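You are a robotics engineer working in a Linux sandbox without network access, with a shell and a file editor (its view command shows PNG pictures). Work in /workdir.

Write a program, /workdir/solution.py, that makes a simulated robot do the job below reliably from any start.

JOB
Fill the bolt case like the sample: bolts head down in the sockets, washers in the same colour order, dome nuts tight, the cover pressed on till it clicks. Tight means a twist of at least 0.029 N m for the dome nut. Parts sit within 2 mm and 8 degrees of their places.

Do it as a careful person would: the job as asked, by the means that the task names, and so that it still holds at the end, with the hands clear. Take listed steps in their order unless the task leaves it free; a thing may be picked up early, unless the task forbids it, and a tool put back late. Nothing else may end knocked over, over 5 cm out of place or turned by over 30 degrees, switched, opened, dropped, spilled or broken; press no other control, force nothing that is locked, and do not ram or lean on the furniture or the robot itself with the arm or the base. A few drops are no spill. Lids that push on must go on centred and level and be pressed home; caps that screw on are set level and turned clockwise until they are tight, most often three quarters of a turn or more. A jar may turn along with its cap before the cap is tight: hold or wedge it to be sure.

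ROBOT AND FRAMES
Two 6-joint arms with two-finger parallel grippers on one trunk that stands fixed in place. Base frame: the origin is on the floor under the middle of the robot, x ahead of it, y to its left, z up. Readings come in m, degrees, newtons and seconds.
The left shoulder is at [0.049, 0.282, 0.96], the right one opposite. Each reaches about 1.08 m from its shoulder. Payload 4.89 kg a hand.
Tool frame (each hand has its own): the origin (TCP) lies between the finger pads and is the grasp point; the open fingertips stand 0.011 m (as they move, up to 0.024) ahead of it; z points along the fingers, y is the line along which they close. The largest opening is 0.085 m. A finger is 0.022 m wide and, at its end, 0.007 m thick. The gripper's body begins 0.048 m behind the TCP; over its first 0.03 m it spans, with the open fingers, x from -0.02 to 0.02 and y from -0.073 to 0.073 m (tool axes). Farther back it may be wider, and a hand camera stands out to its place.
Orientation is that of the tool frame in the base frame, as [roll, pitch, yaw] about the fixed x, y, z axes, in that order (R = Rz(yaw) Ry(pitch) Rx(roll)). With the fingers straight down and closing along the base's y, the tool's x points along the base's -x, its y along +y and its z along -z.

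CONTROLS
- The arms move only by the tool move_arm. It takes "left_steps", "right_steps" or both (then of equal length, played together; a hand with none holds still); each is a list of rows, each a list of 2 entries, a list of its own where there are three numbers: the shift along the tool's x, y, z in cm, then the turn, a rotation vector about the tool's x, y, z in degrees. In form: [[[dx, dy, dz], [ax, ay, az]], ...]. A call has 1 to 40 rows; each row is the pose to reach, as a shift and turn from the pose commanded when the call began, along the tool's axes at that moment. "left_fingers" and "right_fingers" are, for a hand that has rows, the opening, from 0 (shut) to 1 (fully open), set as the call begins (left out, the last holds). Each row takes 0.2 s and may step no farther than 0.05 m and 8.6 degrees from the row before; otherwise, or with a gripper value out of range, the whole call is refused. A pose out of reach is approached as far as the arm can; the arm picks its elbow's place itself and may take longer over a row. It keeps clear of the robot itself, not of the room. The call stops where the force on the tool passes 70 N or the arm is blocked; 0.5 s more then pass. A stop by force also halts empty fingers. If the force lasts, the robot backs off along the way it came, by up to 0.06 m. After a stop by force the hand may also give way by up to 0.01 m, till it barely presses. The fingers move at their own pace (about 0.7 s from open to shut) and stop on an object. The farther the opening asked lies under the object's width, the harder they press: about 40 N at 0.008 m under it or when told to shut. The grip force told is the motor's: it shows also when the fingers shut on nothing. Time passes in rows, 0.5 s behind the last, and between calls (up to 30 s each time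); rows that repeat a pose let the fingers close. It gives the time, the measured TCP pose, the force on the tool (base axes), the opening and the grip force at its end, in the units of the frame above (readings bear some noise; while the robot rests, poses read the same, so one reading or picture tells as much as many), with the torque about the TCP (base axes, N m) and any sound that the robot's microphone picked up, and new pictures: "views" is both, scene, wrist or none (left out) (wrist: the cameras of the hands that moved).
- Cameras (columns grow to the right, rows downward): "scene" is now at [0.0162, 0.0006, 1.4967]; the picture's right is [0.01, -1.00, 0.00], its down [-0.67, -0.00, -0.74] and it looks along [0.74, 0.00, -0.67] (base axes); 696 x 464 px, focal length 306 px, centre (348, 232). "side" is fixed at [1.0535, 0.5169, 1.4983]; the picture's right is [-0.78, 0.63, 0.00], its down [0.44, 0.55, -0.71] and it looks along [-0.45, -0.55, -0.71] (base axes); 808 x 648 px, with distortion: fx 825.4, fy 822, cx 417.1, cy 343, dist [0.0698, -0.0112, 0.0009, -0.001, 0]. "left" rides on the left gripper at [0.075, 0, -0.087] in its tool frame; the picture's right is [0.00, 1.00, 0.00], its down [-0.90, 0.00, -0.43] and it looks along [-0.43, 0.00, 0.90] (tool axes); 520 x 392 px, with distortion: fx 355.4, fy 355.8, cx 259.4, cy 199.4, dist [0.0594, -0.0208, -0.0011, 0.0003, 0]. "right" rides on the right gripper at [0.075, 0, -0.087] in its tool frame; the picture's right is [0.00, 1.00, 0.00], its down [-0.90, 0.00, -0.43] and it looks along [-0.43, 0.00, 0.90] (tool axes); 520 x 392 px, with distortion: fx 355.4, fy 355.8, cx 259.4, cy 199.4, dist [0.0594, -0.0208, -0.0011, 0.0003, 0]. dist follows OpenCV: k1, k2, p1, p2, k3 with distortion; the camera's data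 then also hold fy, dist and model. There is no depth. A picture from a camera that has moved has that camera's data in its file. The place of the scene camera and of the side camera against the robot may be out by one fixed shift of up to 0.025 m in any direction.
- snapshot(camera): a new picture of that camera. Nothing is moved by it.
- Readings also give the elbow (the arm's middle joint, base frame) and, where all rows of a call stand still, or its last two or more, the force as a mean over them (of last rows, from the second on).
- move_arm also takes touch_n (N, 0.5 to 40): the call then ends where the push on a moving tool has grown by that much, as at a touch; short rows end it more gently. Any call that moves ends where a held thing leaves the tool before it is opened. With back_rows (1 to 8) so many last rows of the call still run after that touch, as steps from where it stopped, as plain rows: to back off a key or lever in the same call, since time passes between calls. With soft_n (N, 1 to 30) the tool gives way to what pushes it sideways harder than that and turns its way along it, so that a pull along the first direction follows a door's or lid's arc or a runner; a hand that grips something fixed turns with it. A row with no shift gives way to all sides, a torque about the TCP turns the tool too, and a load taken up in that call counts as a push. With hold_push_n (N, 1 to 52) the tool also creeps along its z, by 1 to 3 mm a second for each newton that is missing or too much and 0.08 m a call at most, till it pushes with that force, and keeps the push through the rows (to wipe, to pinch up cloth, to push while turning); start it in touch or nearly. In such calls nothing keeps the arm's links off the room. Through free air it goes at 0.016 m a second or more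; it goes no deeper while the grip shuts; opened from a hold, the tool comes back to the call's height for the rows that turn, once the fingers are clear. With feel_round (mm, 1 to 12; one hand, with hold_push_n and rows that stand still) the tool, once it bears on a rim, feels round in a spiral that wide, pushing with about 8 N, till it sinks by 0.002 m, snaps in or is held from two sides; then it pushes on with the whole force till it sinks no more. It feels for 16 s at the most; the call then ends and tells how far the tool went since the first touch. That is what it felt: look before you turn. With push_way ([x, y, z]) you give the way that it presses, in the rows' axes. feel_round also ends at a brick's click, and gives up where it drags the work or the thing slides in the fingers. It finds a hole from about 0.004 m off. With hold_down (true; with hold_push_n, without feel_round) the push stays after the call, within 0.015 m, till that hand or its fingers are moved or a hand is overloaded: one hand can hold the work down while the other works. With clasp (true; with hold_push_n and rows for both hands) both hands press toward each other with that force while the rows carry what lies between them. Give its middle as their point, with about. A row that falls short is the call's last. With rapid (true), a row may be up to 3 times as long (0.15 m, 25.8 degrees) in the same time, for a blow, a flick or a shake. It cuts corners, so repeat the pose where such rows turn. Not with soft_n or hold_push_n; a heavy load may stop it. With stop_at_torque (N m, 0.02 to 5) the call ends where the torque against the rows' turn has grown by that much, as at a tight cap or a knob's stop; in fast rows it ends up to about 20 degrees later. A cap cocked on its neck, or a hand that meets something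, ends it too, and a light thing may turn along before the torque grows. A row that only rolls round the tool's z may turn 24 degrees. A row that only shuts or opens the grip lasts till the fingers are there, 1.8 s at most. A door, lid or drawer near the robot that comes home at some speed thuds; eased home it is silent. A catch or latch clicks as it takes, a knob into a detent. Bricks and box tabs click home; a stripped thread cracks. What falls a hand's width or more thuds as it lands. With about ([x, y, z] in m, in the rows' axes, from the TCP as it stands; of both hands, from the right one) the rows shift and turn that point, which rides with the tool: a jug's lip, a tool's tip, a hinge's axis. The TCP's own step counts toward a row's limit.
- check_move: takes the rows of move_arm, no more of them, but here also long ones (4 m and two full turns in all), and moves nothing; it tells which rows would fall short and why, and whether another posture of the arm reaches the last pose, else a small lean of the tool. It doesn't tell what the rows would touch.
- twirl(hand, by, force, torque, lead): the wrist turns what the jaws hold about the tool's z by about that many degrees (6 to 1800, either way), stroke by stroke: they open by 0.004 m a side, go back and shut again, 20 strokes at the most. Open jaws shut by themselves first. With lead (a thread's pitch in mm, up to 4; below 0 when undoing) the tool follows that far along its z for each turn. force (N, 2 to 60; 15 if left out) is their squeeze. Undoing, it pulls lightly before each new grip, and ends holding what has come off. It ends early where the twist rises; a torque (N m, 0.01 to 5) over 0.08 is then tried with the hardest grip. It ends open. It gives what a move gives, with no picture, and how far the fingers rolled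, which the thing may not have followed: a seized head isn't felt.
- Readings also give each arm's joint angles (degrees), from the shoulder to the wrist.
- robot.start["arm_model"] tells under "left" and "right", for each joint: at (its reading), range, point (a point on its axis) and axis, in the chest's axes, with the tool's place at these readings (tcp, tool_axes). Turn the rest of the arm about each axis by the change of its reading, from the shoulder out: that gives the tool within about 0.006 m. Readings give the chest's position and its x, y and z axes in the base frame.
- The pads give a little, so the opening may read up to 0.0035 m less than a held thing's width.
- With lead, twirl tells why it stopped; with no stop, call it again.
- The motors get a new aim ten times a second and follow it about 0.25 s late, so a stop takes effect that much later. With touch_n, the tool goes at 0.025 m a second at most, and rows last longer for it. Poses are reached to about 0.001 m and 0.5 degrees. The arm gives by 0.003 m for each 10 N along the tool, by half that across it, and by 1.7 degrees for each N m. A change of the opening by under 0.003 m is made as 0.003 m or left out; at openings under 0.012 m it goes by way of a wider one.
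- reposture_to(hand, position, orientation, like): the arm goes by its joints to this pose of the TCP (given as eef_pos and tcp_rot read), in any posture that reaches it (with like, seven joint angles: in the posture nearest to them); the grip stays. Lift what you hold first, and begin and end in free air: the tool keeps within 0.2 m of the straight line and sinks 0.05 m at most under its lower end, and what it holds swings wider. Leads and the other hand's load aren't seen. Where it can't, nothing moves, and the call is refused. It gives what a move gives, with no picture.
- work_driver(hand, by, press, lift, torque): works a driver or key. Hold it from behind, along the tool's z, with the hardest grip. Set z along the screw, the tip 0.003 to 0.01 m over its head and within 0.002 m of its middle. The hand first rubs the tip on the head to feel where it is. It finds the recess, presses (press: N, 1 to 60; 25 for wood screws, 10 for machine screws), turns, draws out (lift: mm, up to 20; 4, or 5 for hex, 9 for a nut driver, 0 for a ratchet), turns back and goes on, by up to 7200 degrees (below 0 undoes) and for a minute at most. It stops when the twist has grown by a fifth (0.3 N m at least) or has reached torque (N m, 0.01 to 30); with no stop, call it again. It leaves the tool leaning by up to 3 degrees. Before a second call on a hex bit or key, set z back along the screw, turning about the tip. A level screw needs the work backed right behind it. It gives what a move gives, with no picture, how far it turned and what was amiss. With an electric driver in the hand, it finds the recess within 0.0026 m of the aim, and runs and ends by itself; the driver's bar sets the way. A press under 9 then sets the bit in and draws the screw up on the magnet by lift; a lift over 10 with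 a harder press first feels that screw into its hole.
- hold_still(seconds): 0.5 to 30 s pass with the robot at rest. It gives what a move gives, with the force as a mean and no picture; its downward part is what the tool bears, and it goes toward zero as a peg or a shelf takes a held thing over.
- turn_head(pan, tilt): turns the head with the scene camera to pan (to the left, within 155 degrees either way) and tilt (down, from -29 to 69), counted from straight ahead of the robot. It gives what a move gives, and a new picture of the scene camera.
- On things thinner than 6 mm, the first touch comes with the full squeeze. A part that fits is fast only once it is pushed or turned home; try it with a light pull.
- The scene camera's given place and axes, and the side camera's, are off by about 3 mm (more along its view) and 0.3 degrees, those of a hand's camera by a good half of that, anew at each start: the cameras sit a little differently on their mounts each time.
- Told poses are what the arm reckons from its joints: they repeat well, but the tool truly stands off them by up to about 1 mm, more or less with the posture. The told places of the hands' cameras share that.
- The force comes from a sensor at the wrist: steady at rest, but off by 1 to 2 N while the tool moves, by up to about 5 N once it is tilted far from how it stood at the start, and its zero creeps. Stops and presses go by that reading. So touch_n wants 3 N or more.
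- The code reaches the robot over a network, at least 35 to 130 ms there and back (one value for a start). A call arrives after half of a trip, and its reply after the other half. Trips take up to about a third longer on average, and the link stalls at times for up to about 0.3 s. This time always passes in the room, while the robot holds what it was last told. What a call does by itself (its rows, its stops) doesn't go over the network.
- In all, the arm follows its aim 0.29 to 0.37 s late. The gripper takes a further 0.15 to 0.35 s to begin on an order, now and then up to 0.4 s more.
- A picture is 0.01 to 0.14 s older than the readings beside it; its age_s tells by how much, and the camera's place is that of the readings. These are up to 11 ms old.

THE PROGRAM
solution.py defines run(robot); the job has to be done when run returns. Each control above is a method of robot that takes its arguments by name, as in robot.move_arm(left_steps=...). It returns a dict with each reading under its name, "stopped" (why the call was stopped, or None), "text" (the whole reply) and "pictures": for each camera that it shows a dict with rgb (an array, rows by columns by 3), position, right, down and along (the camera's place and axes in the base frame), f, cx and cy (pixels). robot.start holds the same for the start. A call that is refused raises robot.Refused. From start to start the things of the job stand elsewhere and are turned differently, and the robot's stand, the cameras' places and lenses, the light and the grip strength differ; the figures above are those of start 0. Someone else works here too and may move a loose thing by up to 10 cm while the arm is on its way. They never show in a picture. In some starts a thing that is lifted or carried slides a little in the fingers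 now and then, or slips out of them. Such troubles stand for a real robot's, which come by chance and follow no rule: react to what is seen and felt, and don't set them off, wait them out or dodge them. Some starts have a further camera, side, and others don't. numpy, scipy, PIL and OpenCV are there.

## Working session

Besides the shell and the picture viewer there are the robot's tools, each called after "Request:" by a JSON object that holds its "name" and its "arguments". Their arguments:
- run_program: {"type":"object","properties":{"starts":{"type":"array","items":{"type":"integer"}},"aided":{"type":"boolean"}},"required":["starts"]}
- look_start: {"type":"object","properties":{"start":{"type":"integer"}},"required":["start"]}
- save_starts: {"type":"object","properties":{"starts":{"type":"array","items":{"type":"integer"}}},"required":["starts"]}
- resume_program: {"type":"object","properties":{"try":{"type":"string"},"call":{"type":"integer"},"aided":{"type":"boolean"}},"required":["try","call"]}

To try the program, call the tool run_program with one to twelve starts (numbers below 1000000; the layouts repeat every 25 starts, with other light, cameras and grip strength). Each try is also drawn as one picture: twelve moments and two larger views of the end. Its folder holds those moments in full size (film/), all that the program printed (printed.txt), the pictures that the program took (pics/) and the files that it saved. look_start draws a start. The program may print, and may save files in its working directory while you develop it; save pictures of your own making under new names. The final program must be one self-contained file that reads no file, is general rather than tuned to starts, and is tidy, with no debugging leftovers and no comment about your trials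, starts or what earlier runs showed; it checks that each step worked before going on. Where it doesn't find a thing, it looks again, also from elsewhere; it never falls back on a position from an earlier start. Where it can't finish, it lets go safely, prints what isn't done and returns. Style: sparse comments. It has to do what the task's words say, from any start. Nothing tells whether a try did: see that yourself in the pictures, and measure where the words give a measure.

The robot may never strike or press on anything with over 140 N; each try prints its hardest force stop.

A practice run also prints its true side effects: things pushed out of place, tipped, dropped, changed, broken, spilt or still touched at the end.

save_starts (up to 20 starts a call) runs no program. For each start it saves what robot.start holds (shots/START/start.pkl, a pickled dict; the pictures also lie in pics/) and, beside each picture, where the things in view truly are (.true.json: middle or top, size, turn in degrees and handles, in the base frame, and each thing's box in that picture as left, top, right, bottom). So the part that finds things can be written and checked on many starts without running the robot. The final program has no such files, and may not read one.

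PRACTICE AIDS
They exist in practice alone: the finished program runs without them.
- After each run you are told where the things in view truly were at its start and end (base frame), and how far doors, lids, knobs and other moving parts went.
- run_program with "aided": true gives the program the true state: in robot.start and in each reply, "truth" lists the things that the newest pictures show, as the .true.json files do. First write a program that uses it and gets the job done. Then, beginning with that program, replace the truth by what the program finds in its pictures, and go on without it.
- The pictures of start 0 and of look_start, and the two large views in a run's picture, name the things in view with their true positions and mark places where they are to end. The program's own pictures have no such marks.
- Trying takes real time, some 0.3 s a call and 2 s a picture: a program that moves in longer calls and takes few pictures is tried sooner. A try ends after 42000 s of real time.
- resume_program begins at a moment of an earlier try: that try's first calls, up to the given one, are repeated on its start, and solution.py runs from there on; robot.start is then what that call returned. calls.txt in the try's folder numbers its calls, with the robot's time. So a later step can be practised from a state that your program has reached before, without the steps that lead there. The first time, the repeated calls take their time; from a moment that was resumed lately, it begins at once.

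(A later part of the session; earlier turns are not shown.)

```bash
cd /workdir && cat src/f_work.py
```

```text
# By kind: what is there before it, the height over the collar at which it meets that, and at which it ends
STACK = {"bolt": (SOCKET, 0.0, -HEAD_HEIGHT), "washer": (BOLT_IN_SOCKET, BOLT_TIP, 0.0),
         "nut": (WASHER_ON_BOLT, BOLT_TIP, WASHER_HEIGHT)}
# The radius and the height over the collar of what a socket is filled with, from the collar itself on
LAYERS = [(10 * MM, 0.0), (3 * MM, BOLT_TIP), (10 * MM, WASHER_HEIGHT), (6 * MM, WASHER_HEIGHT + NUT_HEIGHT)]
FREE_STROKES, TIGHT_STROKE, BRAKE_PUSH = 14, 79, 15
LEAST_SQUEEZE, TRIES = 2, 12


@dataclass
class Hold:
    """A part in the hand: its foot in the tool frame, and its yaw less the tool's."""
    part: Part
    plan: Plan
    foot: np.ndarray
    twist: float
    width: float
    edges: np.ndarray

    def pose(self, at, yaw):
        axes = tool_axes(yaw, self.plan.way.lean)
        return at - axes @ self.foot, axes

    def arc(self, at, start, end):
        """Poses that turn the part where it stands."""
        return [self.pose(at, yaw) for yaw in np.linspace(start, end, int(abs(end - start) / 24.5) + 2)[1:]]

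    def at(self):
        return self.plan.arm.tcp + self.plan.arm.axes @ self.foot

    def lost(self):
        return self.plan.arm.opening < self.width - 2 * MM or self.plan.arm.squeeze < LEAST_SQUEEZE


class Job(Bench):
    def __init__(self, robot):
        super().__init__(robot)
        self.hold = self.astray = self.case_before = None
        self.tray_offsets = {arm.side: [] for arm in self.arms}
        self.filled = [1] * len(SOCKET_YS)

    def collar(self, arm, socket):
        return arm.on_table(self.from_tray(0, SOCKET_YS[socket])) + UP * COLLAR_TOP

    def stacks(self):
        return [Block(self.from_tray(0, y), 0.0, np.zeros(2), COLLAR_TOP + height, radius)
                for y, count in zip(SOCKET_YS, self.filled) for radius, height in LAYERS[:count]]

    def view_case(self):
        return self.look_at(self.nearest_arm(self.tray), self.from_tray(0.015, 0), 0.16)

    # Taking and putting down

    def fetch(self, wanted, goal, goal_yaw, screw=False):
        """Takes up one of the wanted parts so that it can be brought to the goal."""
        def direct(part, blocks):
            if part.lying:
                return Plan(np.inf)
            return plan_carry(self.arms, part, goal, goal_yaw, blocks, screw=screw)

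        self.case_before = self.case_before or self.view_case()
        for _ in range(6):
            self.search(wanted)
            if not wanted():
                raise Trouble("the part was not found")
            plan, part = min(((direct(part, self.blocks(part)), part) for part in wanted()), key=lambda o: o[0].cost)
            if plan:
                self.pick(part, plan)
                return self.hold
            self.prepare(part, direct)
        raise Mishap(f"the {part.kind} could not be got ready")

    def prepare(self, part, direct):
        """Brings a part that can't go straight to its goal one step nearer to that."""
        if part.lying and (plan := plan_standing_up(self.arms, part, self.blocks(part))):
            return self.stand_up(part, plan)
        suits = partial(plan_standing_up, self.arms) if part.lying else direct
        if self.relay(part, self.from_tray(-0.12, 0) * [1, 0, 1], suits):
            return
        for other in sorted(self.parts, key=lambda other: other.block().distance(part.at))[1:3]:
            if plan_carry(self.arms, part, part.at, None, self.blocks(part, other), awkward=True):
                if self.relay(other, other.at, lambda moved, _: moved.block().distance(part.at) > 0.05):
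                    return
        self.parts.remove(part)
        self.rescue(part, lambda _: part.at[:2], 5 * MM)

    def relay(self, part, near, suits):
        """Moves a part to a free place that suits; tells whether there was one."""
        blocks = self.blocks(part)
        if not plan_carry(self.arms, part, part.at, None, blocks, awkward=True):
            return False
        yaws = range(-180, 180, 30) if part.lying else [part.yaw if part.kind == "cover" else None]
        for spot, yaw in itertools.product(self.free_spots(near, 0.028, part)[:300:5], yaws):
            if suits(replace(part, at=spot, yaw=yaw or 0.0), blocks):
                if plan := plan_carry(self.arms, part, spot, yaw, blocks, awkward=True):
                    dbg("relay to", spot, yaw)  # DEV
                    self.pick(part, plan)
                    self.set_down(spot, plan.place_yaw)
                    return True
        return False

    def stand_up(self, part, plan):
        """Takes a lying part with the hand tipped far one way, and sets it down with the hand tipped the other."""
        self.pick(part, plan)
        hold, arm = self.hold, plan.arm
        spot = hold.part.at - turn("z", hold.part.yaw)[:, 0] * 4 * MM
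        hold.foot = arm.axes.T @ (spot + UP * SHAPES[hold.part.form].level - arm.tcp) * [1, 0, 1]
        hold.plan.way, hold.part.lying = STANDING_UP[part.kind][1], False
        self.set_down(spot, hold.plan.pick_yaw)

    def look_closely(self, arm, view, part):
        """The part as the picture shows it, or None if it isn't there."""
        at = arm.on_table(part.at)
        if part.kind == "cover":
            seen = fit_cover(view, at, part.yaw)
        else:
            seen = identify(view, part.kind == "washer", at, 5 * MM, self.may_lie)
        dbg("  look", seen)  # DEV
        same = part.kind != "washer" or abs(wrap(seen.hue - part.hue, 360)) < 20
        return seen if same and seen.share > CLOSE_SHARE[seen.kind] else None

    def approach(self, part, plan):
        """Goes over a part and looks again; gives the part as it is seen from there, and the yaw to take it at."""
        arm, grip = plan.arm, GRIPS[part.form]
        tcp, axes = plan.way.pose(grip, arm.on_table(part.at), plan.pick_yaw)
        above = UP * 0.1 + axes[:, 0] * 0.03 if part.kind == "cover" else UP * LOOK_RISE
        view = self.go(arm, *arm.within_reach(tcp + above, axes), grip.wide, look=True)
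        seen = self.look_closely(arm, view, part)
        self.parts.remove(part)
        if seen is None:
            self.scan(arm, part.at)
            raise Mishap(f"the {part.kind} was not where it had been")
        self.observe(arm, view, seen.at, (0.07, 0.1) if part.kind == "cover" else (0.05, 0.05), cover=False)
        seen.share = max(seen.share, part.share)
        self.parts = [other for other in self.parts if np.linalg.norm(other.at - seen.at) > 9 * MM] + [seen]
        turned = 0.0 if part.form in ("bolt", "washer") else wrap(seen.yaw - part.yaw, SYMMETRY[part.form])
        if seen.form != part.form or abs(turned) > 30:
            seen.boltness *= 10
            raise Mishap(f"the {part.form} was a {seen.form} at {seen.yaw:.0f} degrees")
        if np.isinf(pose_costs(arm, grip, plan.way, seen.at, [plan.pick_yaw + turned], self.blocks(seen), 0.02)[0]):
            raise Mishap(f"there is no room to grip the {part.kind}")
        return seen, plan.pick_yaw + turned

    def pick(self, part, plan):
        dbg("pick", part, plan.arm.side, plan.cost, plan.way.aside * 1000, plan.way.lean, plan.pick_yaw, plan.place_yaw)  # DEV
        part, yaw = self.approach(part, plan)
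        self.grasp(part, replace(plan, pick_yaw=yaw))
        self.parts.remove(part)

    def grasp(self, part, plan, deeper=5 * MM):
        """Comes down on a part and shuts the fingers; beside one that lies, they first feel for the ground."""
        arm, grip = plan.arm, GRIPS[part.form]
        tcp, axes = plan.way.pose(grip, part.at, plan.pick_yaw)
        arm.move(tcp + UP * 25 * MM, axes)
        arm.move(tcp + UP * 6 * MM * part.lying, step=4 * MM, rest=1, touch_n=6)
        if arm.stopped:
            self.may_lie = True
            raise Mishap(f"the fingers met something above the {part.kind}")
        if part.lying and arm.touch_down(6 * MM + deeper):
            arm.move(arm.tcp + UP * 0.7 * MM, rest=1)
        arm.set_fingers(grip.width - 5 * MM if part.kind == "cover" else 0, views="wrist")
        dbg("  grip", arm.opening * 1000, arm.squeeze, (arm.tcp - tcp) * 1000, near_truth(arm))  # DEV
        least, most = (3 * MM, grip.wide - 4 * MM) if part.lying else (grip.width - 3 * MM, grip.width + 1.5 * MM)
        if not least < arm.opening < most or arm.squeeze < LEAST_SQUEEZE:
            arm.set_fingers(grip.wide)
            self.may_lie = True
            raise Mishap(f"the grip missed the {part.kind}")
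        foot = arm.axes.T @ (part.at - arm.tcp) * [1, 0, 1]
        self.hold = Hold(part, plan, foot, part.yaw - yaw_of(arm.axes), arm.opening, edges_in_gap(arm.view(), foot))
        self.astray = part

    def bring(self, at, yaw):
        """Carries the held part over a place, checks that it still sits as it did, and gives the picture."""
        hold, arm = self.hold, self.hold.plan.arm
        view = self.go(arm, *hold.pose(at, yaw), look=True)
        if hold.lost():
            raise Mishap(f"the {hold.part.kind} slipped out of the fingers")
        shift = slide(hold.edges, edges_in_gap(view, hold.foot))
        dbg("  in hand", shift * 1000, arm.opening * 1000, hold.at() * 1000, near_truth(arm))  # DEV
        if hold.part.kind != "cover" and abs(shift) > 0.5 * MM:
            raise Mishap(f"the {hold.part.kind} slid in the fingers")
        return view

    def let_go(self, rise=30 * MM, **options):
        arm = self.hold.plan.arm
        arm.release(self.hold.width + 8 * MM)
        self.hold = None
        arm.move(arm.aim + UP * rise, step=0.012, **options)

    def set_down(self, spot, yaw):
        """Stands the held part on the table."""
        hold, arm = self.hold, self.hold.plan.arm
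        spot = arm.on_table(spot)
        self.go(arm, *hold.pose(spot + UP * 20 * MM, yaw))
        arm.move(arm.aim - UP * 10 * MM, step=4 * MM, touch_n=5)
        if not arm.stopped:
            arm.touch_down(20 * MM)
        if hold.lost():
            raise Mishap(f"the {hold.part.kind} slipped out of the fingers")
        self.parts.append(replace(hold.part, at=arm.on_table(hold.at()), yaw=yaw + hold.twist))
        self.astray = None
        self.let_go()

    def recover(self):
        """After a mishap: puts back what the hand holds, or looks for what it lost."""
        if self.hold and not self.hold.lost():
            self.set_down(self.hold.part.at, self.hold.plan.pick_yaw)
        elif self.hold:
            arm, at = self.hold.plan.arm, self.hold.at()
            self.hold, self.may_lie, known = None, True, len(self.parts)
            for yaw in (0, 50, -50):
                if len(self.parts) <= known:
                    self.scan(arm, arm.on_table(at), 0.15, yaw)
        if self.astray and not (self.astray.kind == "cover" and self.loose("cover")):
            self.clear_case(self.astray)
        self.astray = None

    def clear_case(self, part):
        """Compares the case with how it looked before this step, and takes the part off if it has got there."""
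        arm, view, cover = self.nearest_arm(self.tray), self.view_case(), part.kind == "cover"
        grid = level_grid(self.tray, (0.1, 0.18), 0.7 * MM, arm.table + COLLAR_TOP)
        watched = self.fixtures()[0].distance(grid * [1, 1, 0]) < (0.1 if cover else 0.02)
        for other in self.parts:
            watched &= other.block().distance(grid * [1, 1, 0]) > 8 * MM
        if found := find_stray(self.case_before, view, grid, arm.wood, watched, (12 if cover else 2) * MM):
            self.may_lie = True
            self.rescue(replace(part, yaw=found[1]), partial(view.cast, found[0]), COLLAR_TOP + BOLT_TIP + MM)

    def rescue(self, part, place_at, highest):
        """Moves a part, however it lies, to a free place; the fingers go as low as the things round it allow."""
        blocks = self.blocks() + self.stacks()
        yaw = part.yaw if part.kind == "cover" else None
        for lift in sorted({0.0} | {block.height + 0.5 * MM for block in blocks if block.height < highest}):
            z = self.tray[2] + lift
            part = replace(part, at=np.append(place_at(z + 4 * MM), z), lying=True)
            if not plan_carry(self.arms, part, part.at, None, blocks, awkward=True):
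                continue
            for spot in self.free_spots(self.from_tray(-0.12, 0), 0.03, part)[:300:15]:
                if plan := plan_carry(self.arms, part, spot, yaw, blocks, awkward=True):
                    arm, grip = plan.arm, GRIPS[part.form]
                    dbg("rescue", part, lift * 1000, arm.side, plan.cost, plan.way.aside * 1000, plan.way.lean, plan.pick_yaw, plan.place_yaw)  # DEV
                    part.at = arm.on_table(part.at) + UP * lift
                    self.go(arm, *plan.way.pose(grip, part.at + UP * LOOK_RISE, plan.pick_yaw), grip.wide)
                    self.grasp(part, plan, deeper=1 * MM)
                    part.at, part.lying = spot, False
                    self.set_down(spot, plan.place_yaw)
                    self.parts.pop()
                    return self.scan(arm, spot, 0.15)
        raise Mishap(f"a {part.kind} lies where the fingers can't take it")

    def attempt(self, step):
        self.astray = self.case_before = None
        for tries_left in reversed(range(TRIES)):
            try:
                self.recover()
                return step()
            except Mishap as mishap:
                dbg("MISHAP", mishap)  # DEV
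                if not tries_left:
                    raise

    # Filling the sockets

    def lower_onto(self, socket, yaw):
        """Lowers the held part onto a socket till it touches; gives the collar's middle."""
        hold, arm = self.hold, self.hold.plan.arm
        shape, entry, end = STACK[hold.part.kind]
        collar = self.collar(arm, socket)
        view = self.bring(collar + UP * LOOK_RISE, yaw)
        fit = locate(view, shape, collar, 4 * MM, yaw=self.tray_yaw)
        dbg("  target", (fit.at - collar) * 1000, fit.share)  # DEV
        if fit.share < 0.35:
            raise Mishap(f"socket {socket + 1} doesn't look ready for its {hold.part.kind}")
        self.tray_offsets[arm.side].append(fit.at - collar)
        arm.move(hold.pose(fit.at + UP * (entry + 10 * MM), yaw)[0], step=4 * MM, touch_n=6)
        if arm.stopped:
            raise Mishap(f"the {hold.part.kind} met something above its socket")
        arm.settle(*hold.pose(fit.at + UP * (entry + 4 * MM), yaw))
        met = arm.touch_down(entry - end + 12 * MM)
        dbg("  touch", met, (hold.at() - fit.at) * 1000, arm.force, near_truth(arm))  # DEV
        if hold.lost() or not met:
            raise Mishap(f"the {hold.part.kind} did not meet its socket")
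        return fit.at

    def loose(self, kind):
        return [part for part in self.parts if part.kind == kind]

    def hex_parts(self, kind, socket):
        """The surest of the loose bolts or nuts; failing those, the most doubtful of too many of the other kind."""
        others = self.loose("nut" if kind == "bolt" else "bolt")
        if not self.loose(kind) and len(others) > (len(SOCKET_YS) if kind == "bolt" else 0):
            part = min(others, key=lambda part: abs(part.boltness))
            if abs(part.boltness) < 1:
                part.kind, part.boltness = kind, 0.0
        return sorted(self.loose(kind), key=lambda part: -part.share)[:len(SOCKET_YS) - socket]

    def set_bolt(self, socket):
        flats = self.tray_yaw + 30
        hold = self.fetch(lambda: self.hex_parts("bolt", socket), self.collar(self.arms[0], socket), flats)
        arm, yaw = hold.plan.arm, hold.plan.place_yaw
        yaw += wrap(flats - hold.twist - yaw, 60)
        for _ in range(3):
            collar = self.lower_onto(socket, yaw)
            if hold.at()[2] < collar[2] - 0.8 * MM:
                break
        else:
            arm.move(arm.aim, rest=1, hold_push_n=8, feel_round=2, push_way=(arm.aim_axes.T @ -UP).tolist())
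            arm.bear_down(3)
            dbg("  felt", (hold.at() - collar) * 1000, arm.force, near_truth(arm))  # DEV
        self.let_go(15 * MM)
        height = self.feel_top(arm, collar + UP * BOLT_TIP, 2.2 * MM, 7 * MM, 6 * MM)
        dbg("  bolt tip", height and (height - collar[2]) * 1000, near_truth(arm))  # DEV
        if height is None or abs(height - collar[2] - BOLT_TIP) > 1.8 * MM:
            raise Mishap(f"the bolt did not go down into socket {socket + 1}")
        self.filled[socket] += 1

    def washers_for(self, socket):
        """The loose washers whose colour is nearer to this socket's in the sample than to any other's."""
        return [part for part in self.loose("washer")
                if np.argmin(np.abs(wrap(np.array(self.hues) - part.hue, 360))) == socket]

    def set_washer(self, socket):
        hold = self.fetch(lambda: self.washers_for(socket), self.collar(self.arms[0], socket), None)
        arm = hold.plan.arm
        for _ in range(3):
            collar = self.lower_onto(socket, hold.plan.place_yaw)
            if hold.at()[2] < collar[2] + 6 * MM:
                break
        else:
            raise Mishap("the washer did not go over its bolt")
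        self.let_go(collar[2] + LOOK_RISE - hold.at()[2], rest=1, views="wrist")
        view = arm.view()
        fit = locate(view, WASHER_ON_BOLT, collar, 4 * MM)
        dbg("  washer", (fit.at - collar) * 1000, fit.share, washer_hue(view, fit.at), near_truth(arm))  # DEV
        same_colour = abs(wrap(washer_hue(view, fit.at) - hold.part.hue, 360)) < 20
        if np.linalg.norm(fit.at - collar) > 1.5 * MM or not same_colour:
            raise Mishap(f"the washer doesn't lie flat in socket {socket + 1}")
        self.filled[socket] += 1

    def set_nut(self, socket):
        hold = self.fetch(lambda: self.hex_parts("nut", socket), self.collar(self.arms[0], socket), None, screw=True)
        arm = hold.plan.arm
        collar = self.lower_onto(socket, hold.plan.place_yaw)
        if hold.at()[2] > collar[2] + BOLT_TIP + 2 * MM:
            raise Mishap("the nut did not go onto its bolt")
        self.run_down(collar)
        self.tighten(collar)
        self.let_go(12 * MM)
        top = collar + UP * (WASHER_HEIGHT + NUT_HEIGHT)
        height = self.feel_top(arm, top, 0, 7 * MM, 5 * MM)
        dbg("  nut top", height and (height - collar[2]) * 1000, near_truth(arm))  # DEV
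        if height is None or abs(height - top[2]) > 1.8 * MM:
            raise Trouble(f"the nut in socket {socket + 1} is not down on its washer")
        self.filled[socket] += 1

    def run_down(self, collar):
        """Turns the held nut clockwise, stroke by stroke, till it is nearly on its washer."""
        hold, arm = self.hold, self.hold.plan.arm
        start, wide = hold.plan.place_yaw, GRIPS["nut"].wide
        tcp, axes = hold.plan.way.pose(GRIPS["nut"], np.zeros(3), 0)
        for stroke in range(FREE_STROKES):
            foot = collar + UP * (BOLT_TIP - MM - (stroke + 0.5) * STROKE / 360 * THREAD_PITCH)
            arm.follow([hold.pose(foot, start)] * 4 + hold.arc(foot, start, start - STROKE), 0, rapid=True)
            dbg("   stroke", stroke, arm.opening * 1000, arm.force, (hold.at() - foot) * 1000, near_truth(arm))  # DEV
            if hold.lost():
                raise Mishap("the nut came off its bolt")
            hold.foot = -axes.T @ tcp
            arm.follow([arm.stay()] * 4 + hold.arc(foot, start - STROKE, start), wide, rapid=True)

    def tighten(self, collar):
        """Turns the nut on, with a push, till its bolt turns with it.

        The twist is too small for the wrist to feel. But a nut that is down takes the bolt's head along against
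        the socket's walls, and is seen to spring back when let go. Quick strokes under a push brake the head
        with more than the twist asked for, as long as the fingers don't slide down onto the washer.
        """
        hold, arm = self.hold, self.hold.plan.arm
        seat = collar + UP * WASHER_HEIGHT
        yaw = start = hold.plan.place_yaw
        push_per_squeeze, springs = 0.42, 0
        for _ in range(16):
            arm.follow(hold.arc(seat + UP * 1.7 * MM, yaw, start), rapid=True)
            arm.set_fingers(0, loaded=True)
            if hold.lost():
                raise Mishap("the nut came off its bolt")
            z0 = (hold.at() - seat)[2] * 1000  # DEV
            push = min(push_per_squeeze * arm.squeeze, BRAKE_PUSH)
            sunk, yaw = seat + UP * (1.7 * MM - push * GIVE_PER_NEWTON), start - TIGHT_STROKE
            arm.follow([hold.pose(sunk, start)] * 3 + hold.arc(sunk, start, yaw), loaded=True, rapid=True)
            on_washer = hold.at()[2] < seat[2] - 0.7 * MM
            held = arm.squeeze, arm.force, z0, (hold.at() - seat) * 1000  # DEV
            arm.follow([hold.pose(np.append(seat[:2], hold.at()[2]), yaw)] * 2, loaded=True)
            arm.set_fingers(GRIPS["nut"].wide, views="wrist")
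            spring = wrap(locate(arm.view(), NUT, seat, 2 * MM, SYMMETRY["nut"]).yaw - 30 - yaw, 60)
            if on_washer:
                push_per_squeeze *= 0.85
            elif spring > 9:
                springs += 1
            dbg("   tight", spring, springs, *held, near_truth(arm))  # DEV
            if springs == 3:
                return
            start = hold.plan.place_yaw - 20 + wrap(yaw + spring - hold.plan.place_yaw + 20, 60)
        raise Trouble("a nut does not get tight")

    # The cover

    def set_cover(self):
        hold = self.fetch(lambda: self.loose("cover"), self.tray + UP * COVER_SEAT, self.tray_yaw)
        arm, yaw = hold.plan.arm, hold.plan.place_yaw
        seat = self.seat_of_cover(arm)
        self.bring(seat + UP * LOOK_RISE, yaw)
        for x, y in ((0, 0), (0, 1.3), (0, -1.3), (1, 0), (-1, 0)):
            aim = seat + turn("z", self.tray_yaw) @ [x, y, 0] * MM
            arm.move(hold.pose(aim + UP * 14 * MM, yaw)[0], step=4 * MM, touch_n=6)
            if arm.stopped:
                break
            arm.settle(*hold.pose(aim + UP * 10 * MM, yaw))
            arm.touch_down(18 * MM)
            dbg("  cover", (hold.at() - seat) * 1000, arm.force, near_truth(arm))  # DEV
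            if hold.lost():
                break
            if hold.at()[2] < seat[2] + 2.3 * MM:
                return self.let_go()
            arm.move(arm.aim + UP * 10 * MM)
        raise Mishap("the cover did not go over the tray")

    def seat_of_cover(self, arm):
        """Where the cover's foot ends, as this arm has seen the sockets."""
        offset = np.median(self.tray_offsets[arm.side] or [np.zeros(3)], axis=0)
        return arm.on_table(self.tray + offset) + UP * COVER_SEAT

    def press_cover(self):
        arm = self.nearest_arm(self.tray)
        top = self.seat_of_cover(arm) + UP * COVER_HEIGHT
        height = self.feel_top(arm, top, 1.0, 10 * MM, 5 * MM)
        dbg("  cover top", height and (height - top[2]) * 1000, near_truth(arm))  # DEV
        if height is None:
            raise Trouble("the cover is not on the tray")
        for force in (25, 38, 50):
            arm.bear_down(force, rows=8)
            arm.bear_down(3)
            dbg("  sounds", arm.sounds, near_truth(arm))  # DEV
            if any("snap" in sound or "click" in sound for each in self.arms for sound in each.sounds):
                return
        raise Trouble("the cover did not click")

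    def clear_hands(self):
        """Stands down whatever is held, and takes both arms away."""
        self.astray = None
        with suppress(Trouble):
            self.recover()
        if self.hold:
            self.let_go()
        for arm in self.arms:
            with suppress(Mishap):
                self.park(arm)


def run(robot):
    job = Job(robot)  # FINAL
    job, skip = dev_job(robot)  # DEV
    steps = [("look over the table", job.survey)]
    for name, step in (("bolt", job.set_bolt), ("washer", job.set_washer), ("nut", job.set_nut)):
        steps += [(f"{name} {socket + 1}", partial(step, socket)) for socket in range(len(SOCKET_YS))]
    steps += [("set the cover on", job.set_cover), ("press the cover home", job.press_cover)]
    steps = steps[skip:]  # DEV
    try:
        while steps:
            step_mark(job, steps)  # DEV
            job.attempt(steps[0][1])
            steps.pop(0)
        print("The case is filled and closed.")
    except (Trouble, robot.Refused) as trouble:
        print(f"Stopped: {trouble}. Not done: {', '.join(name for name, _ in steps)}.")
    job.clear_hands()
```

```bash
cd /workdir && cat src/b_vision.py src/c_survey.py
```

```text
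# The things; heights are over the table
SOCKET_YS = 38 * MM * np.array([-1.5, -0.5, 0.5, 1.5])
COLLAR_TOP = 17 * MM
HEAD_HEIGHT, BOLT_HEIGHT, WASHER_HEIGHT, NUT_HEX = 4 * MM, 16 * MM, 6 * MM, 7.4 * MM
BOLT_TIP, NUT_HEIGHT, NUT_CORNERS, THREAD_PITCH = BOLT_HEIGHT - HEAD_HEIGHT, 12 * MM, 11.55 * MM, 1 * MM
COVER_HALF, COVER_HEIGHT, COVER_SEAT = np.array([25 * MM, 84 * MM]), 34 * MM, 7 * MM
SAMPLE_BEHIND, SAMPLE_WASHERS = 95 * MM, 50 * MM
GAP_STEP = 0.1 * MM


def ring(radius, z, count=24):
    """A level polygon; a hexagon's flats face x."""
    angles = (np.arange(count) + 0.5) * 2 * np.pi / count
    return np.stack([radius * np.cos(angles), radius * np.sin(angles), np.full(count, z)], -1)


def hexagon(flats, z):
    return ring(flats / np.sqrt(3), z, 6)


def hex_faces(flats, z0, z1):
    low, high = hexagon(flats, z0), hexagon(flats, z1)
    return [np.array([low[k - 1], low[k], high[k], high[k - 1]]) for k in range(6)]


def shank(z0, z1):
    return [np.vstack([ring(3 * MM, z0), ring(3 * MM, z1 - 0.8 * MM), ring(2.2 * MM, z1)]), ring(2.2 * MM, z1)]


def dome(radius, z):
    return np.vstack([ring(radius * np.cos(a), z + radius * np.sin(a)) for a in np.linspace(0, 1.5, 7)])


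def cover_rim(z0, z1, width=2.2 * MM):
    (x, y), w = COVER_HALF, width
    bars = [(-x, w - x, -y, y), (x - w, x, -y, y), (-x, x, -y, w - y), (-x, x, y - w, y)]
    return [np.vstack([rectangle(*bar, z0), rectangle(*bar, z1)]) for bar in bars]


@dataclass
class Shape:
    """Convex patches, each of one unknown colour: walls, drawn far to near, then tops in their order."""
    walls: list
    tops: list
    level: float


def laid_down(shape, foot, tilt, middle, height):
    """A part on its side, its top toward x; over the origin, its axis is this high and middle from its foot."""
    patches = shape.walls + shape.tops + foot
    return Shape([(patch - UP * middle) @ turn("y", tilt).T + UP * height for patch in patches], [], height)


BOLT = Shape(hex_faces(10 * MM, 0, HEAD_HEIGHT),
             [hexagon(10 * MM, HEAD_HEIGHT)] + shank(HEAD_HEIGHT, BOLT_HEIGHT), 6 * MM)
NUT = Shape(hex_faces(10 * MM, 0, NUT_HEX), [hexagon(10 * MM, NUT_HEX), dome(4.6 * MM, NUT_HEX)], NUT_HEX)
WASHER = Shape([np.vstack([ring(10 * MM, 0, 48), ring(10 * MM, WASHER_HEIGHT - 0.6 * MM, 48)])],
               [ring(9.7 * MM, WASHER_HEIGHT, 48), ring(3.25 * MM, WASHER_HEIGHT + 0.01 * MM)], WASHER_HEIGHT)
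LYING_BOLT = laid_down(BOLT, [hexagon(10 * MM, 0)], 100, 5 * MM, 4.75 * MM)
LYING_NUT = laid_down(NUT, [hexagon(10 * MM, 0), ring(3 * MM, -0.1 * MM)], 90, 3.7 * MM, 5 * MM)
LYING_WASHER = laid_down(WASHER, [ring(9.7 * MM, 0, 48), ring(3.25 * MM, -0.1 * MM)], 90, 3 * MM, 10 * MM)
SOCKET = Shape([], [hexagon(flats * MM, 0) @ turn("z", 30) for flats in (17.2, 11.1)], 0.0)
COVER = Shape(cover_rim(0, 3 * MM), cover_rim(3 * MM, 3 * MM), 1.5 * MM)
BOLT_IN_SOCKET = Shape([], SOCKET.tops + [hexagon(10 * MM, 0) @ turn("z", 30)] + shank(0, BOLT_TIP), 4 * MM)
WASHER_ON_BOLT = Shape(WASHER.walls, WASHER.tops[:1] + shank(WASHER_HEIGHT, BOLT_TIP), WASHER_HEIGHT)


def blur(image, sigma):
    return cv2.GaussianBlur(image, (0, 0), sigma)


def high_pass(image, seen, sigma):
    weight = seen.astype(np.float32)
    return (image - blur(image * weight, sigma) / (blur(weight, sigma) + 1e-3)) * weight


def erode(mask, radius):
    return cv2.erode(mask.astype(np.uint8), np.ones((2 * int(radius) + 1,) * 2, np.uint8)) > 0


def colour_features(rgb):
    """Blueness, greenness and a damped brightness: light and shade count for little."""
    rgb = rgb.astype(np.float32)
    red, green, blue = np.moveaxis(rgb, -1, 0)
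    total = red + green + blue + 40
    return np.stack([(blue - red) / total, (green - red) / total, 0.25 * np.log(total)], -1)


def level_grid(centre, half, res, z):
    nx, ny = (np.ceil(np.broadcast_to(half, 2) / res)).astype(int)
    xs, ys = centre[0] + res * np.arange(-nx, nx + 1), centre[1] + res * np.arange(-ny, ny + 1)
    return np.stack(np.broadcast_arrays(xs[:, None], ys[None, :], z), -1)


def fill(size, corners):
    """The convex hull of (row, column) points, with soft edges."""
    fine = np.zeros((size[0] * 3, size[1] * 3), np.uint8)
    hull = cv2.convexHull(np.round((corners[:, ::-1] * 3 + 1) * 16).astype(np.int32))
    cv2.fillConvexPoly(fine, hull, 255, cv2.LINE_8, 4)
    return cv2.resize(fine, (size[1], size[0]), interpolation=cv2.INTER_AREA).astype(np.float32) / 255


def peak_offset(before, at, after):
    curve = before + after - 2 * at
    return float(np.clip(0.5 * (before - after) / curve, -1, 1)) if curve < 0 else 0.0


@dataclass
class Fit:
    at: np.ndarray
    yaw: float
    energy: float
    share: float


def patch_masks(view, shape, at, yaw, size, res):
    def placed(patch):
        return at + patch @ turn("z", yaw).T

    walls = sorted(map(placed, shape.walls), key=lambda p: -np.linalg.norm(p.mean(0) - view.at))
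    masks = []
    for patch in walls + [placed(top) for top in shape.tops]:
        mask = fill(size, (view.cast(patch, at[2] + shape.level) - at[:2]) / res + np.array(size) // 2)
        masks = [m * (1 - mask) for m in masks] + [mask]
    return [m for m in masks if m.sum() > 4]


def fit_shape(view, shape, at, span, yaws=(0.0,), res=0.2 * MM):
    """Where, within span of at, the shape's patches best explain the edges in the picture."""
    at = np.array(at, float)
    z = at[2] + shape.level
    pixel = np.linalg.norm(at - view.at) / view.focal[0]
    sharp, wide = max(0.75 * pixel / res, 0.6), max(2.5 * pixel / res, 2.0)
    points = np.vstack(shape.walls + shape.tops)
    outline = np.vstack([view.cast(at + points @ turn("z", yaw).T, z) for yaw in yaws]) - at[:2]
    half = np.ceil(np.abs(outline).max(0) / res + 2 * wide).astype(int)
    size, reach = tuple(2 * half + 1), int(np.ceil(span / res)) + 1
    rgb, seen = view.sample(level_grid(at, (half + reach - 0.5) * res, res, z))
    bands = [high_pass(feature, seen, wide) for feature in cv2.split(colour_features(rgb))]
    scores = []
    for yaw in yaws:
        masks = [blur(m, sharp) for m in patch_masks(view, shape, at, yaw, size, res)]
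        basis = np.array([(m - blur(m, wide)).ravel() for m in masks])
        gram = basis @ basis.T
        basis = np.linalg.solve(np.linalg.cholesky(gram + np.eye(len(gram)) * 0.004 * gram.trace()), basis)
        scores.append(sum(cv2.matchTemplate(band, b.reshape(size).astype(np.float32), cv2.TM_CCORR) ** 2
                          for b in basis for band in bands))
    scores = np.array(scores)
    inner = scores[:, 1:-1, 1:-1]
    k, i, j = np.array(np.unravel_index(inner.argmax(), inner.shape)) + [0, 1, 1]
    shift = np.array([i + peak_offset(*scores[k, i - 1:i + 2, j]), j + peak_offset(*scores[k, i, j - 1:j + 2])])
    yaw = float(yaws[k])
    if 0 < k < len(yaws) - 1:
        yaw += peak_offset(*inner[k - 1:k + 2].max((1, 2))) * (yaws[1] - yaws[0])
    support = blur(sum(patch_masks(view, shape, at, yaw, size, res)), wide) > 0.08
    total = sum((band[i:i + size[0], j:j + size[1]][support] ** 2).sum() for band in bands)
    energy = float(scores[k, i, j])
    return Fit(at + np.append((shift - reach) * res, 0), yaw, energy * res**2 / pixel, energy / (total + 1e-9))


def locate(view, shape, at, span, symmetry=0, yaw=0.0):
    """A coarse fit, then a fine one; with the angle after which the shape repeats, its yaw is sought too."""
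    yaws = np.arange(0.0, symmetry, 10 if symmetry <= 60 else 15) if symmetry else (yaw,)
    fit = fit_shape(view, shape, at, span, yaws, 0.4 * MM)
    return fit_shape(view, shape, fit.at, 1.0 * MM, fit.yaw + np.arange(-10.0, 11, 5) if symmetry else yaws)


def edges_in_gap(view, foot):
    """How strong the edges are on a line between the pads, across a held part's foot."""
    strip = level_grid(foot * [1, 0, 0], (22 * MM, 1.2 * MM), GAP_STEP, foot[2])
    features = colour_features(view.sample(view.tcp + strip @ view.tool.T)[0]).mean(1)
    slope = np.gradient(gaussian_filter1d(features, 2, axis=0), axis=0)
    return np.minimum(np.sqrt(np.linalg.norm(slope, axis=1)), 0.15)


def slide(before, after):
    """How far the edges in the gap have shifted."""
    reach = int(6 * MM / GAP_STEP)
    before, after = (edges - gaussian_filter1d(edges, 20) for edges in (before, after))
    match = np.correlate(after, before[reach:-reach])
    dbg("   match", match[reach - 3:reach + 4].max() / match.max(), match.max() / (before[reach:-reach] ** 2).sum())  # DEV
    return 0.0 if match[reach - 3:reach + 4].max() > 0.8 * match.max() else (match.argmax() - reach) * GAP_STEP


def table_height(views, centre):
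    """The level at which two pictures agree best."""
    levels, agreement = np.arange(0.6, 0.93, 3 * MM), []
    for z in levels:
        samples = [view.sample(level_grid(centre, (0.14, 0.2), 2 * MM, z), 12) for view in views]
        both = samples[0][1] & samples[1][1]
        a, b = (high_pass(colour_features(rgb)[..., 0], both, 3) for rgb, _ in samples)
        agreement.append((a * b).sum() / np.sqrt((a * a).sum() * (b * b).sum() + 1e-9))
    return float(levels[np.argmax(agreement)])


def table_colour(view, tray):
    """The usual colour of the table top round the tray."""
    grid = level_grid(tray[:2] - [0.05, 0], (0.09, 0.22), 2 * MM, tray[2])
    rgb, seen = view.sample(grid, 12)
    beside = (np.abs(grid[..., :2] - tray[:2]) > [0.04, 0.115]).any(-1)
    return np.median(colour_features(rgb)[seen & beside][:, :2], axis=0)


def calibrate(views, centre, z, wood):
    """The camera's place on its mount, by making the table's grain agree between pictures."""
    state = np.append(views[0].mount, z)
    prior = np.diag(1 / np.array([2, 2, 2, 4, 4, 4, 0.1]) ** 2) / MM**2
    for res in np.array([2, 2, 1.2, 1.2, 0.7, 0.7, 0.45, 0.45]) * MM:
        grid = level_grid(centre, 0.085, res, state[6])
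        grains, masks, moves = [], [], []
        for view in views:
            rgb, seen = view.sample(grid, 12)
            features = colour_features(rgb)
            plain = np.linalg.norm(blur(features, 1)[..., :2] - wood, axis=-1) < 0.22
            mask = erode(seen, 2) & erode(plain, 3 * MM / res + 1)
            grain = high_pass(blur(features[..., 2], 1.2), mask, 4)
            grains.append(grain / np.sqrt(blur(grain**2, 8) + 1e-5))
            masks.append(erode(mask, 3))
        grains, masks = np.array(grains), np.array(masks)
        mean = (grains * masks).sum(0) / np.maximum(masks.sum(0), 1)
        slope = np.stack(np.gradient(mean, res), -1)
        used = masks.sum(0) >= 3
        points, slope, weight = grid[used], slope[used], masks[:, used].astype(float)
        for view in views:
            at, axes, columns = view.at, view.axes, []
            for nudge in np.eye(7) * 1e-5:
                view.set_mount(state[:6] + nudge[:6])
                rays = (points + UP * nudge[6] - view.at) @ view.axes @ axes.T
                view.set_mount(state[:6])
                columns.append(((view.cast(at + rays, state[6]) - points[:, :2]) * slope).sum(1) / 1e-5)
            moves.append(np.stack(columns, -1))
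        moves, error = np.array(moves), grains[:, used] - mean[used]
        moves -= (moves * weight[..., None]).sum(0) / weight.sum(0)[:, None]
        weight /= 1 + error**2
        weight *= len(views) / ((weight * (slope**2).sum(1)).sum() * (0.1 * MM) ** 2)
        moves, error, weight = moves.reshape(-1, 7), error.ravel(), weight.ravel()
        pull = prior @ (state - np.append(np.zeros(6), z)) + moves.T @ (weight * error)
        state = state - np.linalg.solve(prior + moves.T @ (moves * weight[:, None]), pull)
        for view in views:
            view.set_mount(state[:6])
    mismatch = np.average(error**2, weights=weight > 0)
    return state[:6], mismatch


@dataclass
class Block:
    """An upright box or, with no corners, a cylinder; at is the middle of its foot."""
    at: np.ndarray
    yaw: float
    half: np.ndarray
    height: float
    rounding: float = 0.0

    def distance(self, points):
        local = (points - self.at) @ turn("z", self.yaw)
        side = np.linalg.norm(np.maximum(np.abs(local[..., :2]) - self.half, 0), axis=-1) - self.rounding
        return np.hypot(np.maximum(side, 0), np.maximum(local[..., 2] - self.height, 0))

    def hides(self, view, points, margin):
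        x, y = self.half + self.rounding + margin
        corners = np.vstack([rectangle(-x, x, -y, y, 0), rectangle(-x, x, -y, y, self.height)])
        outline = view.cast(self.at + corners @ turn("z", self.yaw).T, points[0, 2])
        hull = cv2.convexHull((outline / MM).astype(np.float32))
        return np.array([cv2.pointPolygonTest(hull, tuple(p[:2] / MM), False) >= 0 for p in points])


def best_row(score, grid, yaws):
    """The place and yaw at which four spots, spaced like the sockets, score best together."""
    res = grid[1, 0, 0] - grid[0, 0, 0]
    best = (-np.inf, None, 0.0)
    for yaw in yaws:
        steps = [turn("z", yaw)[:2, 1] * y / res for y in SOCKET_YS]
        spots = np.array([cv2.warpAffine(score, np.float32([[1, 0, -dy], [0, 1, -dx]]), score.shape[::-1])
                          for dx, dy in steps])
        total = (spots.mean(0) + spots.min(0)) / 2
        if total.max() > best[0]:
            best = (total.max(), grid.reshape(-1, 3)[total.argmax()], float(yaw))
    return best


def annulus(inner, outer, size, res):
    radius = np.linalg.norm(level_grid((0, 0), size, res, 0.0), axis=-1)
    return ((radius >= inner) & (radius <= outer)).astype(np.float32)


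def find_tray(view, z):
    """The middle of the row of light collars on the dark tray, and its yaw."""
    res = 0.8 * MM
    grid = level_grid(view.at[:2] + [0.19, 0], (0.22, 0.3), res, z + COLLAR_TOP)
    rgb, seen = view.sample(grid)
    features = colour_features(rgb)
    collar = blur(annulus(5.8 * MM, 9 * MM, 10.5 * MM, res), 1)
    padded = np.pad(features[..., 2], len(collar) // 2, mode="edge")
    score = cv2.matchTemplate(padded, collar, cv2.TM_CCOEFF_NORMED)
    grey = np.linalg.norm(blur(features[..., :2], 6), axis=-1) < 0.2
    quality, at, yaw = best_row(blur(score * grey * erode(seen, 10), 1), grid, np.arange(-30, 30.1, 1))
    if quality < 0.3:
        return None
    return fit_tray(view, at - UP * COLLAR_TOP, yaw)


def fit_tray(view, at, yaw, span=3 * MM):
    """The tray's place and yaw from its four collars; their spacing gives the distance."""
    for _ in range(2):
        along = turn("z", yaw)[:, 1]
        fits = [locate(view, SOCKET, at + along * y + UP * COLLAR_TOP, span, yaw=yaw) for y in SOCKET_YS]
        if min(fit.share for fit in fits) < 0.4:
            return None
        spots = np.array([fit.at for fit in fits])
        along = SOCKET_YS @ spots / (SOCKET_YS @ SOCKET_YS)
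        at = view.at + (spots.mean(0) - view.at) / np.linalg.norm(along) - UP * COLLAR_TOP
        yaw = np.degrees(np.arctan2(-along[0], along[1]))
    return at, yaw


def hue(rgb):
    red, green, blue = np.asarray(rgb, float)
    return np.degrees(np.arctan2(np.sqrt(3) * (green - blue), 2 * red - green - blue))


def ring_colour(view, centre, radii):
    rgb, seen = view.sample(centre + np.array([ring(r, 0) for r in radii]))
    return rgb[seen].astype(float)


def washer_hue(view, at, lying=False):
    centre, radii = (at + UP * 19 * MM, (1 * MM, 2 * MM)) if lying else (at + UP * WASHER_HEIGHT, (6.5 * MM, 8 * MM))
    colours = ring_colour(view, centre, radii)
    return hue(np.median(colours, axis=0)) if len(colours) else np.nan


def read_sample(view, expected, yaw):
    """The sample's place and the hues of its washers, in the order of the sockets."""
    res = 0.6 * MM
    grid = level_grid(expected, (0.05, 0.13), res, expected[2] + SAMPLE_WASHERS)
    rgb, seen = view.sample(grid)
    chroma = blur(colour_features(rgb)[..., :2], 1)
    inside, outside = annulus(6.5 * MM, 9 * MM, 16 * MM, res), annulus(12 * MM, 15 * MM, 16 * MM, res)
    inside, outside = (cv2.filter2D(chroma, -1, kernel / kernel.sum()) for kernel in (inside, outside))
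    score = (np.linalg.norm(inside - outside, axis=-1) - np.linalg.norm(outside, axis=-1) / 2) * erode(seen, 5)
    quality, at, yaw = best_row(score, grid, yaw + np.arange(-6, 6.1, 2))
    hues = []
    for y in SOCKET_YS:
        colours = ring_colour(view, at + turn("z", yaw)[:, 1] * y, (7 * MM, 8 * MM, 9 * MM))
        if quality < 0.03 or len(colours) < 30:
            return None
        vivid = np.ptp(colours, axis=1)
        hues.append(hue(np.median(colours[vivid >= np.median(vivid)], axis=0)))
    return at - UP * SAMPLE_WASHERS, hues


def strangeness(view, grid, wood):
    """How far each place's colour is from the table's, and where the picture shows it."""
    rgb, seen = view.sample(grid, 10)
    return np.linalg.norm(colour_features(rgb)[..., :2] - wood, axis=-1), seen


def bare_share(view, at, radius, wood):
    """How much of a square on the table is seen to be bare."""
    odd, seen = strangeness(view, level_grid(at, radius, 1 * MM, at[2]), wood)
    return np.mean(seen & (odd < 0.2))


def disc(radius):
    return cv2.getStructuringElement(cv2.MORPH_ELLIPSE, (2 * int(radius) + 1,) * 2)


def find_cover(view, centre, half, z, wood, fixtures):
    """The rim of the clear cover: a thin line all round a rectangle."""
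    res = 1.2 * MM
    grid = level_grid(centre, half, res, z + COVER.level)
    odd, seen = strangeness(view, grid, wood)
    for block in fixtures:
        seen &= block.distance(grid) > 2 * MM
    line = cv2.morphologyEx(blur(odd, 0.6), cv2.MORPH_TOPHAT, disc(3))
    line = blur(np.minimum(line, 0.2) * erode(seen, 1), 0.8)
    x, y = COVER_HALF - 1.1 * MM
    sides = [np.linspace([s * x, -y], [s * x, y], 30) for s in (-1, 1)]
    sides += [np.linspace([-x, s * y], [x, s * y], 12) for s in (-1, 1)]
    pad = int(0.09 / res)
    padded, (rows, cols) = np.pad(line, pad), line.shape
    best = (0.0, None, 0.0)
    for yaw in np.arange(-90, 90, 1.5):
        means = [sum(padded[i:i + rows, j:j + cols] for i, j in pad + np.round(
            side @ turn("z", yaw)[:2, :2].T / res).astype(int)) / len(side) for side in sides]
        total = np.prod(means, axis=0) ** 0.25
        if total.max() > best[0]:
            best = (total.max(), grid.reshape(-1, 3)[total.argmax()] - UP * COVER.level, yaw)
    if best[0] < 0.05:
        return None
    return fit_cover(view, best[1], best[2])


def fit_cover(view, at, yaw):
    fit = fit_shape(view, COVER, at, 6 * MM, yaw + np.arange(-2, 2.1, 0.5), 0.45 * MM)
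    return Part("cover", fit.at, fit.yaw, fit.share)


@dataclass(eq=False)
class Part:
    kind: str
    at: np.ndarray
    yaw: float
    share: float
    hue: float = 0.0
    boltness: float = 0.0
    lying: bool = False

    @property
    def form(self):
        return "lying " + self.kind if self.lying else self.kind

    def block(self):
        if self.kind == "cover":
            return Block(self.at, self.yaw, COVER_HALF, COVER_HEIGHT)
        if self.form == "lying washer":
            return Block(self.at, self.yaw, np.array([3, 10]) * MM, 20 * MM)
        if self.lying:
            return Block(self.at + turn("z", self.yaw)[:, 0] * 3 * MM, self.yaw, np.array([8, 6]) * MM, 11 * MM)
        radius, height = (10 * MM, WASHER_HEIGHT) if self.kind == "washer" else (6 * MM, BOLT_HEIGHT)
        return Block(self.at, 0.0, np.zeros(2), height, radius)


SHAPES = {"bolt": BOLT, "nut": NUT, "washer": WASHER,
          "lying bolt": LYING_BOLT, "lying nut": LYING_NUT, "lying washer": LYING_WASHER}
SYMMETRY = {"bolt": 60, "nut": 60, "washer": 0, "cover": 180,
            "lying bolt": 360, "lying nut": 360, "lying washer": 180, "lying cover": 180}
# How much of the edges a shape has to explain: to be found from afar, and to be confirmed from close by
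FOUND_SHARE = {"bolt": 0.52, "nut": 0.52, "washer": 0.4, "cover": 0.55,
               "lying bolt": 0.6, "lying nut": 0.6, "lying washer": 0.42}
CLOSE_SHARE = {"bolt": 0.4, "nut": 0.33, "washer": 0.22, "cover": 0.38}


def best_pose(view, kind, at, span, may_lie):
    """A part of this kind near at, standing or lying as it fits best."""
    parts = []
    for lying in {False, may_lie}:
        part = Part(kind, at, 0.0, 0.0, lying=lying)
        fit = locate(view, SHAPES[part.form], at, span + 3 * MM * lying, SYMMETRY[part.form])
        parts.append(replace(part, at=fit.at, yaw=fit.yaw, share=fit.share))
    return max(parts, key=lambda part: part.share - part.lying * (0.2 if kind == "washer" else 0.03))


def identify(view, coloured, at, span, may_lie):
    """The washer, or else the bolt or nut, that fits best near at."""
    if coloured:
        washer = best_pose(view, "washer", at, span, may_lie)
        washer.hue = washer_hue(view, washer.at, washer.lying)
        return replace(washer, share=0.0) if np.isnan(washer.hue) else washer
    bolt, nut = (best_pose(view, kind, at, span, may_lie) for kind in ("bolt", "nut"))
    return replace(bolt if bolt.share > nut.share else nut, boltness=bolt.share - nut.share)


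def find_parts(view, centre, half, z, wood, fixtures, may_lie):
    """The bolts, nuts and washers that are free on the table."""
    res = 1.0 * MM
    grid = level_grid(centre, np.add(half, 0.025), res, z + 6 * MM)
    odd, seen = strangeness(view, grid, wood)
    odd = blur(odd * seen, 1)
    raised = odd - cv2.morphologyEx(odd, cv2.MORPH_OPEN, disc(14))
    blobs = blur(cv2.morphologyEx(cv2.morphologyEx(raised, cv2.MORPH_CLOSE, disc(4)), cv2.MORPH_OPEN, disc(2)), 3)
    around = annulus(15 * MM, 18 * MM, 18 * MM, res)
    bare = cv2.filter2D(((odd < 0.25) & seen).astype(np.float32), -1, around / around.sum())
    peaks = (blobs == cv2.dilate(blobs, disc(10))) & (blobs > 0.1) & (bare > 0.5) & erode(seen, 9)
    peaks &= (np.abs(grid[..., :2] - centre[:2]) <= half).all(-1)
    spots, parts = grid[peaks], []
    for block in fixtures:
        spots = spots[~block.hides(view, spots, 0.0)] if len(spots) else spots
    for spot in spots:
        colour = np.median(ring_colour(view, spot, (3 * MM, 4.5 * MM, 6 * MM)), axis=0)
        odd_hue = abs(wrap(hue(colour) - hue(wood_rgb(wood)), 360)) > 18
        part = identify(view, odd_hue and np.ptp(colour) > 0.45 * colour.max(), spot - UP * 6 * MM, 4 * MM, may_lie)
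        dbg("      blob", part)  # DEV
        if part.share > FOUND_SHARE[part.form] and all(np.linalg.norm(part.at - other.at) > 8 * MM for other in parts):
            parts.append(part)
    return parts


def find_stray(before, after, grid, wood, watched, gap):
    """The middle and yaw of the largest thing that is new in the watched part of the grid, or None."""
    res = grid[1, 0, 0] - grid[0, 0, 0]
    (old, seen), (new, _) = before.sample(grid, 10), after.sample(grid)
    change = blur(colour_features(new) - colour_features(old), 1)
    change = np.linalg.norm(change - np.median(change[seen], axis=0), axis=-1)
    fresh = (change > 0.08) & seen & watched & (strangeness(after, grid, wood)[0] > 0.2)
    fresh = cv2.morphologyEx(fresh.astype(np.uint8), cv2.MORPH_OPEN, np.ones((2, 2), np.uint8))
    labels = cv2.connectedComponents(cv2.dilate(fresh, disc(gap / res)))[1] * fresh
    areas = np.bincount(labels.ravel(), minlength=2)[1:] * res**2
    dbg("   stray areas", np.sort(areas)[::-1][:4] * 1e6)  # DEV
    if areas.max() < (4.5 * MM) ** 2:
        return None
    middle, sides, angle = cv2.minAreaRect((grid[labels == areas.argmax() + 1][:, :2] / MM).astype(np.float32))
    return np.append(np.array(middle) * MM, grid[0, 0, 2]), angle + (90 if sides[0] > sides[1] else 0)


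def wood_rgb(wood):
    return np.array([0.0, wood[1], wood[0]])
```

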